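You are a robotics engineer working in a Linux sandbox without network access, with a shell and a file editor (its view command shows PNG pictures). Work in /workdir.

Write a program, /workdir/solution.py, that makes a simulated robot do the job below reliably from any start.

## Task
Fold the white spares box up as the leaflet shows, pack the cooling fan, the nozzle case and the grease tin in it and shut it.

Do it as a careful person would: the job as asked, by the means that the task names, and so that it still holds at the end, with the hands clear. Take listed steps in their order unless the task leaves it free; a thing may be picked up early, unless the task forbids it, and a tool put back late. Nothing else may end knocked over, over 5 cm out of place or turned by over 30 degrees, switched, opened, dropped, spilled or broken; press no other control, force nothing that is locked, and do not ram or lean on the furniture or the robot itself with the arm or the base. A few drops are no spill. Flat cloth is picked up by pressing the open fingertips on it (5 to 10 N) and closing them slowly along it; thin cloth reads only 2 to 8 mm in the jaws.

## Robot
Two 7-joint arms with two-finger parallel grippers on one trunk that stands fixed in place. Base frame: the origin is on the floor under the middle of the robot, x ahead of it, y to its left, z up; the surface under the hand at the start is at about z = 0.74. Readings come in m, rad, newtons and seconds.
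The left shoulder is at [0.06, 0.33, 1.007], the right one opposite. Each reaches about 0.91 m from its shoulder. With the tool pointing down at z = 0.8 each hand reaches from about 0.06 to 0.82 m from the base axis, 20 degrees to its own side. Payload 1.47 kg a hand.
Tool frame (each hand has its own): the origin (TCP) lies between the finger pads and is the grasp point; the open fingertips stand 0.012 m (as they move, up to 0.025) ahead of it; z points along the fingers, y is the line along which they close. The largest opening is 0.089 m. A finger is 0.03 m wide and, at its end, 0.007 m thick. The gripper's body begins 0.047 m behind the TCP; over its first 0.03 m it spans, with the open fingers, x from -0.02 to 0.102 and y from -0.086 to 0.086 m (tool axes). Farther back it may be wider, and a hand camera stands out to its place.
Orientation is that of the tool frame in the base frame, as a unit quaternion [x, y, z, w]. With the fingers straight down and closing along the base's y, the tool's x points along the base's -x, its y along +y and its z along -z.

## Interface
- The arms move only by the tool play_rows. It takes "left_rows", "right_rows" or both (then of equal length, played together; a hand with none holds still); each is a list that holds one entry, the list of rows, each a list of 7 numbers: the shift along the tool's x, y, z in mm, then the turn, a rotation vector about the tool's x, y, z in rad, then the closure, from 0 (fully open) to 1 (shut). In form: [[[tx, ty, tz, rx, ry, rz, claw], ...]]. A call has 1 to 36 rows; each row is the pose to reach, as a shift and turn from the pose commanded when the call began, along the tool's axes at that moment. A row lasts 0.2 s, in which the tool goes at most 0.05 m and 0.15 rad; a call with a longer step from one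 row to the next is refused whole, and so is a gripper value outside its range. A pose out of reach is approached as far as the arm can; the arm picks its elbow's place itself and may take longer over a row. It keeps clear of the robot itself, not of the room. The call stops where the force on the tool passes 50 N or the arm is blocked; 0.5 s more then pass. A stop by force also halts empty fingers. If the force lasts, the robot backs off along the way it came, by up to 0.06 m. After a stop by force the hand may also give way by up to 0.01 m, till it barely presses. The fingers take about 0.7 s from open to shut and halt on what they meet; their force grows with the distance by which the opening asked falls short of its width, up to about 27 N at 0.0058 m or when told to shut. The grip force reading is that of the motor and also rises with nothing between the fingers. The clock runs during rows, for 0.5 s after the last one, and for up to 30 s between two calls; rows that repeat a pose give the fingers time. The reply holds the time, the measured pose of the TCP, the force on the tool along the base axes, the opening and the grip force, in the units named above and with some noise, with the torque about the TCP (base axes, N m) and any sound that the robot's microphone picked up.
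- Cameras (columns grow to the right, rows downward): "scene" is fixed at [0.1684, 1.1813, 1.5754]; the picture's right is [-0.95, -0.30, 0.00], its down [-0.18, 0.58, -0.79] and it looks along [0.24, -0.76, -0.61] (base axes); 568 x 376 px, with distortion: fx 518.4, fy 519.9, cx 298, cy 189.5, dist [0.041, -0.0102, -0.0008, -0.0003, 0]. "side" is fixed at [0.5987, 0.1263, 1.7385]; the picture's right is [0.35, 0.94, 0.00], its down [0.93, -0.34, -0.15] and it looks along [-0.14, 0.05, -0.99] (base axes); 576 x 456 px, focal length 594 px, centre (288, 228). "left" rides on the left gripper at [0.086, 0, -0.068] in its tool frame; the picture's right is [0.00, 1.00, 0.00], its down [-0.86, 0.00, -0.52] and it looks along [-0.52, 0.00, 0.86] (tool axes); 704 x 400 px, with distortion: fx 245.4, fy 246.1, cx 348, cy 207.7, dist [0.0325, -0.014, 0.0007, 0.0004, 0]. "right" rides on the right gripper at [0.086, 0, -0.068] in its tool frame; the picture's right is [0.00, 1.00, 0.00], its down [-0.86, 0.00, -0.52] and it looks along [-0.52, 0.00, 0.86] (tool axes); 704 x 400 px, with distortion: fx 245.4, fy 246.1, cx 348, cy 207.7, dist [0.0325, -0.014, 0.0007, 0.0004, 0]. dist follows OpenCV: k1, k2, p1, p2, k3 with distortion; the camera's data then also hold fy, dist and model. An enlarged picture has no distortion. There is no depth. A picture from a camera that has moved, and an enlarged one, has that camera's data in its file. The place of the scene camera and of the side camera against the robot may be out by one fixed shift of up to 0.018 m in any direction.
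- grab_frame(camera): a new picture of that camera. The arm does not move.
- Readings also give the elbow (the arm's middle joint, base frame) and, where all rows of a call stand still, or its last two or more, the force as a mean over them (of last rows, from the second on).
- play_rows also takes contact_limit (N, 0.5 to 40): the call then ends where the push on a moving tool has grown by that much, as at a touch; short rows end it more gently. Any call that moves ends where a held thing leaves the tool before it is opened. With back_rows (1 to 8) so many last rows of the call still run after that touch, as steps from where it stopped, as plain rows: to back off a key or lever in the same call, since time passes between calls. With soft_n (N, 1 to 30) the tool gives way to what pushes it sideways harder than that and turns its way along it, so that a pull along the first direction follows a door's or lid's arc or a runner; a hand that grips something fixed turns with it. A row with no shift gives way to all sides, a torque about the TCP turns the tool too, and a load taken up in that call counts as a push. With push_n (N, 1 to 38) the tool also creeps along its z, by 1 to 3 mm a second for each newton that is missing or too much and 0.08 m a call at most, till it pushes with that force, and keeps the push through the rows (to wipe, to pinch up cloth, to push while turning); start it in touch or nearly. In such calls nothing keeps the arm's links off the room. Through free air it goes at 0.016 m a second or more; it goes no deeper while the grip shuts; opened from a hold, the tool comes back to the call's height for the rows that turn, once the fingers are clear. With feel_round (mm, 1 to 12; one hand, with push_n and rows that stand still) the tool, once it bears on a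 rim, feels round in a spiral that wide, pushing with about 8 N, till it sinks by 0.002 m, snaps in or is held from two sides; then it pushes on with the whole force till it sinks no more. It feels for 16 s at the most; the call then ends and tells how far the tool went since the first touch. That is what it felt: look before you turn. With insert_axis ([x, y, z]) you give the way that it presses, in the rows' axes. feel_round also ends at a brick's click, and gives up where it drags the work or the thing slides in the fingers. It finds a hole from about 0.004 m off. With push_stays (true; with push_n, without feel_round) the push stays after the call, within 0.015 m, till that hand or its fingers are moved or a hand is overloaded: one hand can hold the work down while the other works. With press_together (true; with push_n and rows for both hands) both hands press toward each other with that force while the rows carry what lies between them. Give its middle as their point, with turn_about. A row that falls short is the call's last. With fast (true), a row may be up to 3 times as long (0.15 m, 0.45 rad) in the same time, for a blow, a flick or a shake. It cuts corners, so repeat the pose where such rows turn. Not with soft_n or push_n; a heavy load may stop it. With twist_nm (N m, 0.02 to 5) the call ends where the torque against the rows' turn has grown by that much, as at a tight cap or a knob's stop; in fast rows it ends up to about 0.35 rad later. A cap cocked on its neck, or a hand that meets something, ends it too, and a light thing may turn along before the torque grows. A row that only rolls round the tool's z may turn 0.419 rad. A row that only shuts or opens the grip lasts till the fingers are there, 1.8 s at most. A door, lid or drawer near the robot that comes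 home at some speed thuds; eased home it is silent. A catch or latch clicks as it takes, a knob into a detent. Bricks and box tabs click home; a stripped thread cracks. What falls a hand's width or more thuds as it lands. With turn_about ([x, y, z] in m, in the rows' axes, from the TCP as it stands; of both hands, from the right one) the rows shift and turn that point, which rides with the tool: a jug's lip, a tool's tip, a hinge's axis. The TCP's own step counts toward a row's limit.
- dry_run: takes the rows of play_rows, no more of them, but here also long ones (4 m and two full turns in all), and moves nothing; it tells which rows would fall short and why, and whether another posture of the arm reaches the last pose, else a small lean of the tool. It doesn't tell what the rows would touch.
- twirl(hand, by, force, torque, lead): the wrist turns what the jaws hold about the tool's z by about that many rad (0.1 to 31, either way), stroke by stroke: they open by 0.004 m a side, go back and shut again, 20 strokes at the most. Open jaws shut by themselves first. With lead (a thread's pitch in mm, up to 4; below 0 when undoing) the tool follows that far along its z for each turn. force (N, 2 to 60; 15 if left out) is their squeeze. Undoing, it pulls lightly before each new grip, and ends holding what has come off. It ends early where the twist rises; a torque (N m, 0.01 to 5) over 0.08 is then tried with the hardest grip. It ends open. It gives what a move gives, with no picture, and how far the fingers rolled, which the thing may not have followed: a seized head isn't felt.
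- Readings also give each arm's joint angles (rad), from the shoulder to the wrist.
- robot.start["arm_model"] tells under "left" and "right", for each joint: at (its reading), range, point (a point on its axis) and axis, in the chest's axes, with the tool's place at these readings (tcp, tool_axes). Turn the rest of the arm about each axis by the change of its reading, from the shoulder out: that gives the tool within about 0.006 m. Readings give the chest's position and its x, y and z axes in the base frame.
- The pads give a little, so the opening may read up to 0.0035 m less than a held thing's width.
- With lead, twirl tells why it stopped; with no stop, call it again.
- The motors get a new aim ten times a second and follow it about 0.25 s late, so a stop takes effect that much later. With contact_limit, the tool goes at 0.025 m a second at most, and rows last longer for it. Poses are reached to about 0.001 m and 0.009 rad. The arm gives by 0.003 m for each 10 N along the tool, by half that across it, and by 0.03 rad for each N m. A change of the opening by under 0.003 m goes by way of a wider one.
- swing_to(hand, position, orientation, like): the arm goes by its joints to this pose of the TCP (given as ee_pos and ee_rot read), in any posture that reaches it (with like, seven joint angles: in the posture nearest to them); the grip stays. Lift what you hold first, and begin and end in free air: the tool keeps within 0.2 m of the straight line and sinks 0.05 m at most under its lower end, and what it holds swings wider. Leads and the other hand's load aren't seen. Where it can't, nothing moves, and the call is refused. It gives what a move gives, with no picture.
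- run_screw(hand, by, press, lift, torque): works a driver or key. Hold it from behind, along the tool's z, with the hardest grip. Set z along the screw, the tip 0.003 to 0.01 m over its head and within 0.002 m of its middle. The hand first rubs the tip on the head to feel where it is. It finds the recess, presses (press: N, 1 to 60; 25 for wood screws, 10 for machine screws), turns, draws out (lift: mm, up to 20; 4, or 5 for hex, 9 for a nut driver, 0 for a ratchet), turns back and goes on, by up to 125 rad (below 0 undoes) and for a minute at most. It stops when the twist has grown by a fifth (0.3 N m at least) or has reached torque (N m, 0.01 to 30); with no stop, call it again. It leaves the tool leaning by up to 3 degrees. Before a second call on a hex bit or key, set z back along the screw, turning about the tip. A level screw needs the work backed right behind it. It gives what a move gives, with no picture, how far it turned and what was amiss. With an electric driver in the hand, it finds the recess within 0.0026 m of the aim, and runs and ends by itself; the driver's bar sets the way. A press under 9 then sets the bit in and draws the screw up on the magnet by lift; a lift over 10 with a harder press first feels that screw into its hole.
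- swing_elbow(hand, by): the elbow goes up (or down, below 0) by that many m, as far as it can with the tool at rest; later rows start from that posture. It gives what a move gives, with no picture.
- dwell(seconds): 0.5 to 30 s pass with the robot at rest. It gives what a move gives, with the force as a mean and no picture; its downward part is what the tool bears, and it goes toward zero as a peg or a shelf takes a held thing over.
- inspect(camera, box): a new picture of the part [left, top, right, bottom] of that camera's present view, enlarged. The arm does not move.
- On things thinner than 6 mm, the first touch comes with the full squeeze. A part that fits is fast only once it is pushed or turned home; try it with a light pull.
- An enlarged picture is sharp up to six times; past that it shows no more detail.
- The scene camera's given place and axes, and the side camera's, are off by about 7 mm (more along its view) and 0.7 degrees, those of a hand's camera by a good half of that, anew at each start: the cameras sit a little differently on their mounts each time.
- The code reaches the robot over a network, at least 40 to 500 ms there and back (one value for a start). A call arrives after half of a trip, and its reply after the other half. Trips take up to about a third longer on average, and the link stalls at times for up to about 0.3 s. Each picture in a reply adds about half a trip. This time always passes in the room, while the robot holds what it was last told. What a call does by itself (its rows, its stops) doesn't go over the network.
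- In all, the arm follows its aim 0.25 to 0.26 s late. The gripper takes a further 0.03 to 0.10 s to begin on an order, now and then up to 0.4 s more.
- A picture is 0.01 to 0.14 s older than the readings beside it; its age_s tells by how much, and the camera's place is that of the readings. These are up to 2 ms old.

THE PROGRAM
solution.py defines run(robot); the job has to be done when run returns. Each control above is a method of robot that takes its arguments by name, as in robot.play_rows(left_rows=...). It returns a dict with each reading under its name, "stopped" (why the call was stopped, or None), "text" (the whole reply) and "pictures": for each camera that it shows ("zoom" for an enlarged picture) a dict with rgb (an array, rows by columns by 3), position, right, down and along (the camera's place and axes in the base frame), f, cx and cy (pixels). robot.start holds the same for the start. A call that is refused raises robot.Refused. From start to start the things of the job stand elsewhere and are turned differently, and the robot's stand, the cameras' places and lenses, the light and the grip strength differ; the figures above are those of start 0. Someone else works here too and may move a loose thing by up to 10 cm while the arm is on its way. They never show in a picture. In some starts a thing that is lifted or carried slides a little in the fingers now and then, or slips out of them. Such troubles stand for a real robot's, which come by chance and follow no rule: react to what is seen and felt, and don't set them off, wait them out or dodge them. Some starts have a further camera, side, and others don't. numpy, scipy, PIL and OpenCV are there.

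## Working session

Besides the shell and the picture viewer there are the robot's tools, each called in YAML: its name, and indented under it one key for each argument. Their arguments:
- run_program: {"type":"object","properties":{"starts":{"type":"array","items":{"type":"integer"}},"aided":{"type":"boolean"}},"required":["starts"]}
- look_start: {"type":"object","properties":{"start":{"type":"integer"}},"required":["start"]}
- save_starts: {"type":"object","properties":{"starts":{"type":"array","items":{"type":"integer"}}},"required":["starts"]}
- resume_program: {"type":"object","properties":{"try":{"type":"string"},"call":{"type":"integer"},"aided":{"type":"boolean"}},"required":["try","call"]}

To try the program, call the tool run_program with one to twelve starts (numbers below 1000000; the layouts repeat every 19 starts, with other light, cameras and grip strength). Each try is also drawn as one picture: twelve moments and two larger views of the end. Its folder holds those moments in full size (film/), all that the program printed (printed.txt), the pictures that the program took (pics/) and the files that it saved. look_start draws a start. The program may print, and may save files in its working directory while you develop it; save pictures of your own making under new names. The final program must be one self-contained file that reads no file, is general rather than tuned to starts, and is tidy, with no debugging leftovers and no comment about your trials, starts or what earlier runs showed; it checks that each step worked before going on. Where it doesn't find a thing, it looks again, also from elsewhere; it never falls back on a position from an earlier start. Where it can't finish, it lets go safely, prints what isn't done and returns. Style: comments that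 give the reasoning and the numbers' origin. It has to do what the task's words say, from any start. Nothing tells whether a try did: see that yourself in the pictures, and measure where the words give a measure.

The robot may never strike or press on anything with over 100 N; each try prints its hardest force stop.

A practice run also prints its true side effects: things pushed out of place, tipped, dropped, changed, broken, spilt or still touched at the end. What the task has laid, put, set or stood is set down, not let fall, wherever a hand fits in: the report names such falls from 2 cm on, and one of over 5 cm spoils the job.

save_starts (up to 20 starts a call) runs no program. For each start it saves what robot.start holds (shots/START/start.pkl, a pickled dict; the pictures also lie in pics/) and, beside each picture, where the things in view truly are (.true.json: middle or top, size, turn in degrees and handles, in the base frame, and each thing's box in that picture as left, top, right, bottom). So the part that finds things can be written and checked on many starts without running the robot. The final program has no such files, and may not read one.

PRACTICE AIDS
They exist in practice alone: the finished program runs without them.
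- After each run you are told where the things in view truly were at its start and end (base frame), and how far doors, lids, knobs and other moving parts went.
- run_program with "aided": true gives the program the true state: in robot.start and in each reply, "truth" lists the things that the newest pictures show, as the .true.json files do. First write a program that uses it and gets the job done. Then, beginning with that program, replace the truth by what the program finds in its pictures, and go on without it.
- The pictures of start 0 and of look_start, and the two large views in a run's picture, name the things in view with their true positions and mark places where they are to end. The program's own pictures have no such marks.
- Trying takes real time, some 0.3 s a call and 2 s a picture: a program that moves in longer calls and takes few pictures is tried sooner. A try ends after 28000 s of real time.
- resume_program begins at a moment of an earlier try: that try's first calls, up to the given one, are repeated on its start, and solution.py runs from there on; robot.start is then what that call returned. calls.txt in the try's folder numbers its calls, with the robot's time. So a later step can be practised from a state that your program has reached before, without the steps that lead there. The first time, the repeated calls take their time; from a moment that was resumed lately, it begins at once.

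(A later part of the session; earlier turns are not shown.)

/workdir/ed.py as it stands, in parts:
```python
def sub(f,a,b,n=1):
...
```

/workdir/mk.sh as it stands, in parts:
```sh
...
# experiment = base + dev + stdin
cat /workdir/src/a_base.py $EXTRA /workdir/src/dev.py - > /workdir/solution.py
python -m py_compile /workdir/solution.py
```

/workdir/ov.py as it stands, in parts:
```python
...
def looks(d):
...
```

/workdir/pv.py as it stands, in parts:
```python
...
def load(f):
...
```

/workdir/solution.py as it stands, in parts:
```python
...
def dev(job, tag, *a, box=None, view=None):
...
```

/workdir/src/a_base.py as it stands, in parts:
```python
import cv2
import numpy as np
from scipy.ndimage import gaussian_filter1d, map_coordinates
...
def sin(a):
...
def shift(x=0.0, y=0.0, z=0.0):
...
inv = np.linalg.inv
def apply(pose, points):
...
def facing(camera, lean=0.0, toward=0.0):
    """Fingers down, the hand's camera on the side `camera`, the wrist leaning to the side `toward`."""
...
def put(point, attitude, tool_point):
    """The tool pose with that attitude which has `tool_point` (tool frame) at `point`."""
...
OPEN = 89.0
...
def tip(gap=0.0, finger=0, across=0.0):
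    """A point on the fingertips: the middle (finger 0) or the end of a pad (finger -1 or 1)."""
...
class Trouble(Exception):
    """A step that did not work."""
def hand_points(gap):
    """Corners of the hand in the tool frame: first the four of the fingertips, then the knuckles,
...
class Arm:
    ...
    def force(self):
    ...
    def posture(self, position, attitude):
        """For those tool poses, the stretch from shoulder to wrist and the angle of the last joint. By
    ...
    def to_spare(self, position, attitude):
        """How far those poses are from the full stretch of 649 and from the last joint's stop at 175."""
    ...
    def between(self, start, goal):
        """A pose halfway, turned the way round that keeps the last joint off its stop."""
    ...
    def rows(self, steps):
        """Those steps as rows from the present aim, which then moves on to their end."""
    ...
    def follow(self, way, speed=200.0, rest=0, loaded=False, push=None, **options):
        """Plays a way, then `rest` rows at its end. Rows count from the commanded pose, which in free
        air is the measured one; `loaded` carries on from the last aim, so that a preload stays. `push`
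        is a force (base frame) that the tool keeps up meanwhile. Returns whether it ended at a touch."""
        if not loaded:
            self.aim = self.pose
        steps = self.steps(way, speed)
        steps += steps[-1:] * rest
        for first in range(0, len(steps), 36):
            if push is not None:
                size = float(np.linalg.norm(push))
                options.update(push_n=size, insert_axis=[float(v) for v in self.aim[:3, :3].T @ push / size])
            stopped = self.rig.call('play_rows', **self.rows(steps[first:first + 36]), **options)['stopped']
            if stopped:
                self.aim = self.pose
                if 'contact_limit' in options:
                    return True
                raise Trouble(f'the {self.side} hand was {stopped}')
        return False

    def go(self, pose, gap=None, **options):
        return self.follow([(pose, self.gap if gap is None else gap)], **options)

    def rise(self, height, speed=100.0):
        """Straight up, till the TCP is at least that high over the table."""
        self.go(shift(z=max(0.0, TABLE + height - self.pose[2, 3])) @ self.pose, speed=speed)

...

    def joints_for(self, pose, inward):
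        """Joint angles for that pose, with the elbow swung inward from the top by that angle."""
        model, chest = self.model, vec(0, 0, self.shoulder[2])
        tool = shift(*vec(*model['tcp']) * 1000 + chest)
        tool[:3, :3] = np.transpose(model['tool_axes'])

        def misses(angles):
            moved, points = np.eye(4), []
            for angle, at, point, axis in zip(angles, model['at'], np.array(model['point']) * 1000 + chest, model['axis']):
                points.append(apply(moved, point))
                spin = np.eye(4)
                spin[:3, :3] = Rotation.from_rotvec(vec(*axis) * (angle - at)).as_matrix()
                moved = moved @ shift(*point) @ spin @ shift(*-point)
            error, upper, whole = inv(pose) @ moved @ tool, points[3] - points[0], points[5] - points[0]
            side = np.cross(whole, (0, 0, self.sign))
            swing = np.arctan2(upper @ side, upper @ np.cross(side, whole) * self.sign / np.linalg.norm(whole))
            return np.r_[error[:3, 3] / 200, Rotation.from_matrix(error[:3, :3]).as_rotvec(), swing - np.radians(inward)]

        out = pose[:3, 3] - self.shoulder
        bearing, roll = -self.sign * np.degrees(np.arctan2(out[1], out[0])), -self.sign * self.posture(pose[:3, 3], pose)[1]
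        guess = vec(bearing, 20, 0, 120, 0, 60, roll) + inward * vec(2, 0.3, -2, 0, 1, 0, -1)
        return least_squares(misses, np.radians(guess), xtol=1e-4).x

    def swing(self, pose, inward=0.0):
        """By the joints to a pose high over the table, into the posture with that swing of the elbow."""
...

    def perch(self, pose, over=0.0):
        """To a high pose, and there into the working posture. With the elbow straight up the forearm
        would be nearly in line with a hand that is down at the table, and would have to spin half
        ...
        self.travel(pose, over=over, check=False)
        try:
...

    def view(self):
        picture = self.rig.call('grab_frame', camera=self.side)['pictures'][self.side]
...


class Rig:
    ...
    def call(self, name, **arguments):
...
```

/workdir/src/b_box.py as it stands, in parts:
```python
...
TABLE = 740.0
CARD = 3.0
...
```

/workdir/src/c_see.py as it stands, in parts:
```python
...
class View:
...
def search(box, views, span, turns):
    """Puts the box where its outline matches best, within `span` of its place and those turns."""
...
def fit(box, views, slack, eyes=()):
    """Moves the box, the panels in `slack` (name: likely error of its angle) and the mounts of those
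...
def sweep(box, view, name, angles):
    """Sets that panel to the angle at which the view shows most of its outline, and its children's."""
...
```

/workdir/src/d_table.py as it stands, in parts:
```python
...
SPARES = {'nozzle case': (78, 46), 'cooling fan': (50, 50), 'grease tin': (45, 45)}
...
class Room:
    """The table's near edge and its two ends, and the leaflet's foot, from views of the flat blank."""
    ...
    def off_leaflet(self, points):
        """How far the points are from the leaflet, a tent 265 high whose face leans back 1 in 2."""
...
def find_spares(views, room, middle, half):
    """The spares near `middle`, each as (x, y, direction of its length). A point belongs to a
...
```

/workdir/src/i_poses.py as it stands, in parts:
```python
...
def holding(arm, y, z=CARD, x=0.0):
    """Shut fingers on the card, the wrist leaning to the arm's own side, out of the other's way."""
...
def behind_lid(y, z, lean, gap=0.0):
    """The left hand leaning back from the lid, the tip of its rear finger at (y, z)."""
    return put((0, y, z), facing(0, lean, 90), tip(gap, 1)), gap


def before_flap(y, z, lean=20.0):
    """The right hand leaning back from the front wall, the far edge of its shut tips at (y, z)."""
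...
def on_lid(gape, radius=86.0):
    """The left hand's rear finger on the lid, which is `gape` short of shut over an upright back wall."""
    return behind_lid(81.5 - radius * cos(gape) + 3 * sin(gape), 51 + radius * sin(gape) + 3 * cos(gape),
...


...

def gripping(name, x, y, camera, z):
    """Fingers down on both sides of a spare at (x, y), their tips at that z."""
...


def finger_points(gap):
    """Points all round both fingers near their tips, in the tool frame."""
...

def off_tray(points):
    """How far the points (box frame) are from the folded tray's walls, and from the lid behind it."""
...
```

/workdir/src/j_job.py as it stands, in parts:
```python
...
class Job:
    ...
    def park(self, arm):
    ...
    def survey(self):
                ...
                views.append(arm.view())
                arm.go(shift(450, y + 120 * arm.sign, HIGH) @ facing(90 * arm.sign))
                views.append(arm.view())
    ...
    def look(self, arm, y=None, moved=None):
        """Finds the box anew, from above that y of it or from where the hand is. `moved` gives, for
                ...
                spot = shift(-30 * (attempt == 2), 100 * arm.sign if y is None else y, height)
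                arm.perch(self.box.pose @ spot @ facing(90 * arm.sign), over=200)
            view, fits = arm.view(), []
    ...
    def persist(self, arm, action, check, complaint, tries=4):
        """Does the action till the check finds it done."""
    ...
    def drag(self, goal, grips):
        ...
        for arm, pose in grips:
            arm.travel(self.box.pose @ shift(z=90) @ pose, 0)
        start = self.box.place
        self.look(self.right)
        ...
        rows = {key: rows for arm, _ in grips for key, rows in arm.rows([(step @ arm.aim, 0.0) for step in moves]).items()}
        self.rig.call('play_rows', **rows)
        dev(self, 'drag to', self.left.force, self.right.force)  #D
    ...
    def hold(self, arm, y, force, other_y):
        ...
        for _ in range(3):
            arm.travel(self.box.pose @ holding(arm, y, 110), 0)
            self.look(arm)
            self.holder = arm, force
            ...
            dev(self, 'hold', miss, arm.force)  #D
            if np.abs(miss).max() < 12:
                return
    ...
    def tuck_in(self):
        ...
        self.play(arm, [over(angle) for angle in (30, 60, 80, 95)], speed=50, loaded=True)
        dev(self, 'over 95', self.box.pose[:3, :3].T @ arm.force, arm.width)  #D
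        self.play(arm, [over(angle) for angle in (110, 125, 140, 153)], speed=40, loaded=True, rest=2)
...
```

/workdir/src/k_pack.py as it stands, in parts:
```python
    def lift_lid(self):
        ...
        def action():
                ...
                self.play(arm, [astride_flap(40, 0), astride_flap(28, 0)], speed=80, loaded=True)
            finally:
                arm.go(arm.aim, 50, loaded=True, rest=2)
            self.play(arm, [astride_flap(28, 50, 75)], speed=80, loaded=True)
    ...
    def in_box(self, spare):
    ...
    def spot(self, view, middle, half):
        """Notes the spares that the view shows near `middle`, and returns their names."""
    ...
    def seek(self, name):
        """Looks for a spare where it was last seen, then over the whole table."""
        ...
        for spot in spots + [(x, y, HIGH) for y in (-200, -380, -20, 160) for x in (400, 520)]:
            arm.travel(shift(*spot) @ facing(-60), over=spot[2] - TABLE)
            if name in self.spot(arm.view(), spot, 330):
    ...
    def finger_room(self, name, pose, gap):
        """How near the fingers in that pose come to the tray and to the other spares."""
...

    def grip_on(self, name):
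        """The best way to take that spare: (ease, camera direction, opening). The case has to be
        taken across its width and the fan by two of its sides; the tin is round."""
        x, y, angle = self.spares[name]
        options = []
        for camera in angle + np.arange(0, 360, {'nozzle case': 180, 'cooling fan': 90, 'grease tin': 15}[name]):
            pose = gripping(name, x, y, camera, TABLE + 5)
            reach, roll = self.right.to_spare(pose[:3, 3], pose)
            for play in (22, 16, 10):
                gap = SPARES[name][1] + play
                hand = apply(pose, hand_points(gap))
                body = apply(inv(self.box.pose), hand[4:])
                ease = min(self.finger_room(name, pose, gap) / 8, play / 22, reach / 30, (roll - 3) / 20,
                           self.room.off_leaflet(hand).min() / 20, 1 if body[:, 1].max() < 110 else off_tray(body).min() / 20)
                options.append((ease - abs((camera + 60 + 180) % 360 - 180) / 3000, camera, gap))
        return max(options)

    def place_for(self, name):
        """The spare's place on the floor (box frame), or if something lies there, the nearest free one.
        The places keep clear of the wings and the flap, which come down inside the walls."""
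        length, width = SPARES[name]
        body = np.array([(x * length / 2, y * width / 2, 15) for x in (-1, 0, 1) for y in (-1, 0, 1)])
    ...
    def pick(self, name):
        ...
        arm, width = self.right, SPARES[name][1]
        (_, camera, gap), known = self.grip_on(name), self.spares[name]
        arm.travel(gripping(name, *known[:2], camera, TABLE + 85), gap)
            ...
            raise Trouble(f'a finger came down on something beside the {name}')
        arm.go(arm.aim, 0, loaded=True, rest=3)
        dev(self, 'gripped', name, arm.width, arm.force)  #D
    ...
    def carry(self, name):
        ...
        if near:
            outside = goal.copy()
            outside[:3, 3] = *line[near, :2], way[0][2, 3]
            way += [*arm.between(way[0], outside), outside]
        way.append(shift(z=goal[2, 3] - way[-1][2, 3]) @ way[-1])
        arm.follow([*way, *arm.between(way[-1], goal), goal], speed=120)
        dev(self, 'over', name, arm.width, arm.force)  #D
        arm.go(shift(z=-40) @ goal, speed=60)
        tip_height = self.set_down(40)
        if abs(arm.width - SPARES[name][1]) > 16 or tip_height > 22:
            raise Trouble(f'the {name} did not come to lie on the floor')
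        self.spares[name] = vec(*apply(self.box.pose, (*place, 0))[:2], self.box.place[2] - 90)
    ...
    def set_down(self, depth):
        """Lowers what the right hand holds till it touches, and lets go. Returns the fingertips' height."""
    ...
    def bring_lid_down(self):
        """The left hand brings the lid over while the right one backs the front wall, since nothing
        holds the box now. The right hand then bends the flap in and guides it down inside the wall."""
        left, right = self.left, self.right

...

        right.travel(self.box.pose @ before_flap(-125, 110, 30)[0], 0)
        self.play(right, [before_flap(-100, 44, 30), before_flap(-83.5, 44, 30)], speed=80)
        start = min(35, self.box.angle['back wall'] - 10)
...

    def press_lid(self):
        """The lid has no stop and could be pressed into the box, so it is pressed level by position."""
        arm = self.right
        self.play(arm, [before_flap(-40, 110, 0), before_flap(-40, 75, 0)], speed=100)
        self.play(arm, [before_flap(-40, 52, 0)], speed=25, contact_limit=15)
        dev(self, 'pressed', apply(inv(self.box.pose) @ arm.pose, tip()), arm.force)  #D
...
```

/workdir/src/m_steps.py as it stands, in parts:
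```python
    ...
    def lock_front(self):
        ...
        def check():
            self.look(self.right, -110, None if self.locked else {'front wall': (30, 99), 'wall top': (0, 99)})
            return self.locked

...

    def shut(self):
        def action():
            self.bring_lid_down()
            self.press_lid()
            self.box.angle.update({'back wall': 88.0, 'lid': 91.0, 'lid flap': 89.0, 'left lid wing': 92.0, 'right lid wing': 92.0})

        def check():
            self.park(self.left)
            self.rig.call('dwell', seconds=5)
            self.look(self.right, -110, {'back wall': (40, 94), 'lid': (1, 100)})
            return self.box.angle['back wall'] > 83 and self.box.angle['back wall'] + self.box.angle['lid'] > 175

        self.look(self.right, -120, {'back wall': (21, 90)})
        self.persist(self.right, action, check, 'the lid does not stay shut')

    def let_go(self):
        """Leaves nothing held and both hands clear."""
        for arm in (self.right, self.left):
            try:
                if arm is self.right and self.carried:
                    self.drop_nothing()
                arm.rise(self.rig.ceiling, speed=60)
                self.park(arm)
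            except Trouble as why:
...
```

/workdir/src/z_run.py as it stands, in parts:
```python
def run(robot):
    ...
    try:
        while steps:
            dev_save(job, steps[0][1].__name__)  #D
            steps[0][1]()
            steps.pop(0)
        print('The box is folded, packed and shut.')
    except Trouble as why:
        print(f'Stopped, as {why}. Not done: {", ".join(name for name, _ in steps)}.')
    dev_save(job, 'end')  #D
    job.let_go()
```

```bash
cd /workdir && python - <<'E'
from ed import *
sub('a_base.py','import cv2\n','import re\n\nimport cv2\n')
between('a_base.py','        for first in range(0, len(steps), 36):','    def go(self, pose','''        while steps:
            if push is not None:
                size = float(np.linalg.norm(push))
                options.update(push_n=size, insert_axis=[float(v) for v in self.aim[:3, :3].T @ push / size])
            stopped, done = self.rig.call('play_rows', **self.rows(steps[:36]), **options)['stopped'], 36
            if stopped:
                self.aim = self.pose
                if 'left the tool' in stopped:  # also said of card that brushed both fingers; a load is checked by width
                    done = int(re.search(r'\\d+|$', stopped)[0] or 1)
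                elif 'contact_limit' in options:
                    return True
                else:
                    raise Trouble(f'the {self.side} hand was {stopped}')
            steps = steps[done:]
        return False

''')
between('a_base.py','    def rise(self, height','    def joints_for','''    def raised(self, pose, height):
        """That pose with the TCP at least so high over the table, drawn in if the arm can't reach there."""
        pose = shift(z=max(0.0, TABLE + height - pose[2, 3])) @ pose
        inward = (self.shoulder - pose[:3, 3]) * (1, 1, 0)
        return shift(*inward / np.linalg.norm(inward) * 1.2 * max(0, 15 - self.to_spare(pose[:3, 3], pose)[0])) @ pose

    def rise(self, height, speed=100.0):
        self.go(self.raised(self.pose, height), speed=speed)

    def travel(self, pose, gap=None, over=0.0, check=True):
        """To that pose by way of a height that clears the box, or a greater one."""
        up, across = (self.raised(end, max(over, self.rig.ceiling)) for end in (self.pose, pose))
        self.follow([up, *self.between(up, across), (across, self.gap if gap is None else gap), pose])
        if check and np.linalg.norm(self.pose[:3, 3] - pose[:3, 3]) > 8:
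            raise Trouble(f'the {self.side} hand did not get to {np.round(pose[:3, 3])}')

''')
between('a_base.py','    def perch(self, pose','    def view(self)','''    def perch(self, pose, gap=None):
        """To a high pose, and there into the working posture. With the elbow straight up the forearm
        would be nearly in line with a hand that is down at the table, and would have to spin half
        round for a slight tilt of the fingers; 35 degrees inward keeps the wrist well bent."""
        pose = self.raised(pose, 190)
        self.travel(pose, gap, over=190, check=False)
        try:
            self.swing(pose, 35)
        except Trouble as why:
            print(f'The {self.side} elbow stays where it is, as {why}.')

''')
sub('j_job.py',"@ facing(90 * arm.sign), over=200)","@ facing(90 * arm.sign))")
sub('j_job.py','''            arm.travel(self.box.pose @ shift(z=90) @ pose, 0)
''','''            arm.perch(self.box.pose @ pose, 0)
            arm.go(self.box.pose @ shift(z=90) @ pose)
''')
sub('j_job.py',"self.rig.call('play_rows', **rows)","self.rig.call('play_rows', **rows, contact_limit=20)")
sub('j_job.py','''            arm.travel(self.box.pose @ holding(arm, y, 110), 0)
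''','''            arm.perch(self.box.pose @ holding(arm, y), 0)
            arm.go(self.box.pose @ holding(arm, y, 110))
''')
sub('j_job.py',"            if np.abs(miss).max() < 12:","            if np.abs(miss).max() < 12 and arm.force[2] > 0.6 * force:")
sub('j_job.py','''        dev(self, 'over 95',''','''        self.box.angle.update({'front wall': 52.0, 'wall top': 53.0, 'inner wall': 25.0})  # how it would spring back
        dev(self, 'over 95',''')
sub('m_steps.py',"None if self.locked else {'front wall': (30, 99), 'wall top': (0, 99)})","None if self.locked else\n                      {'inner wall': (1, 99), 'wall top': (1, 99), 'front wall': (30, 99)})")

between('i_poses.py','def gripping(','def finger_points','''def gripping(name, x, y, camera, z, lean=0.0, toward=0.0):
    """Fingers on both sides of a spare at (x, y), their tips at that z, or higher if they lean."""
    return put((x, y, z + 25 * sin(lean)), facing(camera, lean, toward), tip(SPARES[name][1]))


''')
between('k_pack.py','    def grip_on(self, name):','    def place_for','''    def grip_on(self, name):
        """The best way to take that spare: (ease, opening, pose with the fingertips at the table). The
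        case has to be taken across its width and the fan by two of its sides; the tin is round. The
        hand leans toward its shoulder only for a spare that it can't reach otherwise."""
        arm, (x, y, angle), options = self.right, self.spares[name], []
        toward = np.degrees(np.arctan2(arm.shoulder[1] - y, arm.shoulder[0] - x))
        cameras = angle + np.arange(0, 360, {'nozzle case': 180, 'cooling fan': 90, 'grease tin': 15}[name])
        for camera, lean, play in itertools.product(cameras, (0, 6, 12, 20), (22, 16, 10)):
            pose = gripping(name, x, y, camera, TABLE + CARD * self.in_box((x, y)), lean, toward)
            reach, roll = arm.to_spare(pose[:3, 3] + (0, 0, 85), pose)
            gap = SPARES[name][1] + play
            hand = apply(pose, hand_points(gap))
            body = apply(inv(self.box.pose), hand[4:])
            ease = min(self.finger_room(name, pose, gap) / 8, play / 22, (reach - 12) / 20, (roll - 3) / 20,
                       self.room.off_leaflet(hand).min() / 20, 1 if body[:, 1].max() < 110 else off_tray(body).min() / 20)
            # Pads that tilt against the spare's sides hold it by two edges only.
            ease -= lean / 100 + 2 * abs(pose[2, 1]) + abs((camera + 240) % 360 - 180) / 3000
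            options.append((ease, gap, pose))
        return max(options, key=lambda option: option[0])

''')
sub('a_base.py','import re\n','import itertools\nimport re\n')
between('k_pack.py',"        (_, camera, gap), known =","        arm.go(arm.aim, 0, loaded=True, rest=3)",'''        (_, gap, pose), known = self.grip_on(name), self.spares[name]
        arm.travel(shift(z=85) @ pose, gap)
        if name not in self.spot(arm.view(), known, 150):  # it is gone, or the lamp's glare hides it from here
            self.seek(name)
        ease, gap, pose = self.grip_on(name)
        if np.linalg.norm((self.spares[name] - known)[:2]) > 12 or ease < -0.3:
            return False
        arm.follow([*arm.between(arm.pose, shift(z=85) @ pose), (shift(z=85) @ pose, gap), shift(z=36) @ pose])
        if arm.go(shift(z=5) @ pose, speed=25, contact_limit=8):
            raise Trouble(f'a finger came down on something beside the {name}')
''')
sub('k_pack.py','''        arm.go(shift(z=-40) @ goal, speed=60)
        tip_height = self.set_down(40)
        if abs(arm.width - SPARES[name][1]) > 16 or tip_height > 22:
''','''        if arm.width < 12:
            raise Trouble(f'the {name} slipped out of the fingers')
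        arm.go(shift(z=-35) @ goal, speed=60)
        if self.set_down(40) > 28:
''')
sub('k_pack.py','''            outside = goal.copy()
            outside[:3, 3] = *line[near, :2], way[0][2, 3]
''','''            outside = goal.copy()
            outside[:3, 3] = *line[near, :2], way[0][2, 3]
            outside = arm.raised(outside, 0)
''')
sub('k_pack.py',"            arm.travel(shift(*spot) @ facing(-60), over=spot[2] - TABLE)","            arm.travel(arm.raised(shift(*spot) @ facing(-60), 0), over=spot[2] - TABLE, check=False)")

sub('i_poses.py',"the tip of its rear finger at (y, z).","the tip of its front finger at (y, z).")
sub('i_poses.py','''    """The left hand's rear finger on the lid, which is `gape` short of shut over an upright back wall."""''','''    """The left hand's front finger on the lid, which is `gape` short of shut; the other is behind the box."""''')
between('k_pack.py','        finally:\n            y, z = apply(inv(self.box.pose) @ right.pose','    def press_lid','''        except Trouble:
            withdraw()
            left.go(shift(*self.box.pose[:3, :3] @ (0, 20, 80)) @ left.pose, speed=60)
            raise
        withdraw()
        self.play(left, [behind_lid(4.2, 52, 24, OPEN)], speed=15, loaded=True, contact_limit=15)
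        dev(self, 'level', apply(inv(self.box.pose) @ left.pose, tip(OPEN, 1)), self.box.pose[:3, :3].T @ left.force)  #D
        self.rig.call('dwell', seconds=30)
        self.play(left, [behind_lid(8, 62, 24, OPEN)], speed=10)
        self.play(left, [behind_lid(25, 140, 24, OPEN)], speed=80)

''')
sub('k_pack.py','''        right.travel(self.box.pose @ before_flap(-125, 110, 30)[0], 0)
''','''        def withdraw():
            y, z = apply(inv(self.box.pose) @ right.pose, tip(0, 0, -15))[1:]
            self.play(right, [before_flap(min(y - 20, -100), z + 3), before_flap(-125, 110)], speed=60)

        right.travel(self.box.pose @ before_flap(-125, 110, 30)[0], 0)
''')
sub('k_pack.py','''guides it down inside the wall."""''','''guides it down inside the wall.
        The lid has no stop and could be pressed into the box, so it is pressed level by position."""''')
between('k_pack.py','    def press_lid','        self.play(arm, [before_flap(-40, 52, 0)]','''    def press_lid(self):
        """Presses a lid level that stands only a little proud."""
        arm = self.right
        arm.travel(self.box.pose @ before_flap(-40, 100, 0)[0], 0)
''')
between('m_steps.py','    def shut(self):','    def let_go','''    def shut(self):
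        def gape():
            return 180 - self.box.angle['back wall'] - self.box.angle['lid']

        def action():
            if gape() < 14:
                self.press_lid()
            else:
                self.bring_lid_down()
            self.box.angle.update({'back wall': 88.0, 'lid': 91.0, 'lid flap': 89.0, 'left lid wing': 92.0, 'right lid wing': 92.0})

        def check():
            self.park(self.left)
            self.rig.call('dwell', seconds=10)
            view = self.look(self.right, -110, {'lid': (52, 100), 'back wall': (76, 91)})
            if any(map(self.in_box, find_spares([view], self.room, self.box.place, 120).values())):
                self.box.angle.update({'back wall': 70.0, 'lid': 46.0, 'lid flap': 60.0})  # sprung open
            return self.box.angle['back wall'] > 83 and gape() < 5

        self.look(self.right, -120, {'back wall': (21, 90)})
        self.persist(self.right, action, check, 'the lid does not stay shut')

''')
E
python mk.py; cat > t16.py <<'E'
import sys; exec(open('ov.py').read().split("if __name__")[0])
for d in sys.argv[1:]:
    n,tag,box,f,e,T=looks(d)[-1]; v=View(load(f),e); room=Room.__new__(Room); room.__dict__=pickle.load(open(d+'/state_end.pkl','rb'))['room']
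    box.angle.update({'back wall': 88.0, 'lid': 91.0, 'lid flap': 89.0, 'left lid wing': 92.0, 'right lid wing': 92.0})
    sl={n:4 for n in ('back wall','lid','lid flap','left lid wing','right lid wing','left back ear','right back ear')}
    fit(box,[v],sl); sweep(box,v,'lid',np.arange(52,101,3)); sweep(box,v,'back wall',np.arange(76,92,3)); print(fit(box,[v],sl),box.place,{k:round(box.angle[k]) for k in sl},find_spares([v],room,box.place,120))
E
python t16.py runs/051_start11 runs/051_start16; python t9.py 0 3 7 | cut -c1-100
```

```text
1637 lines
[(166, 294)] [410.7  31.6  -1.4] {'back wall': 92, 'lid': 86, 'lid flap': 89, 'left lid wing': 92, 'right lid wing': 92, 'left back ear': 96, 'right back ear': 98} {'cooling fan': array([451.2,   5.3, 180. ]), 'grease tin': array([452.7,  67.6,  90. ])}
[(267, 294)] [504.2  42.5  22.4] {'back wall': 89, 'lid': 90, 'lid flap': 89, 'left lid wing': 92, 'right lid wing': 92, 'left back ear': 99, 'right back ear': 98} {}
0 [536.  269.7  13.5] n3 -> [466. 258. -15.] [8far 0.4 6roll 0.5 2spare 0.8] -> [410. 154. -12.] [0f
3 [534.2  32.6   7.8] n3 -> None [8far 0.5] -> None [] 0s
7 [359.1 105.4 -19.6] n3 -> [418.  98.  -9.] [5near 0.8 4leaf 0.8] -> None [] 10s
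```

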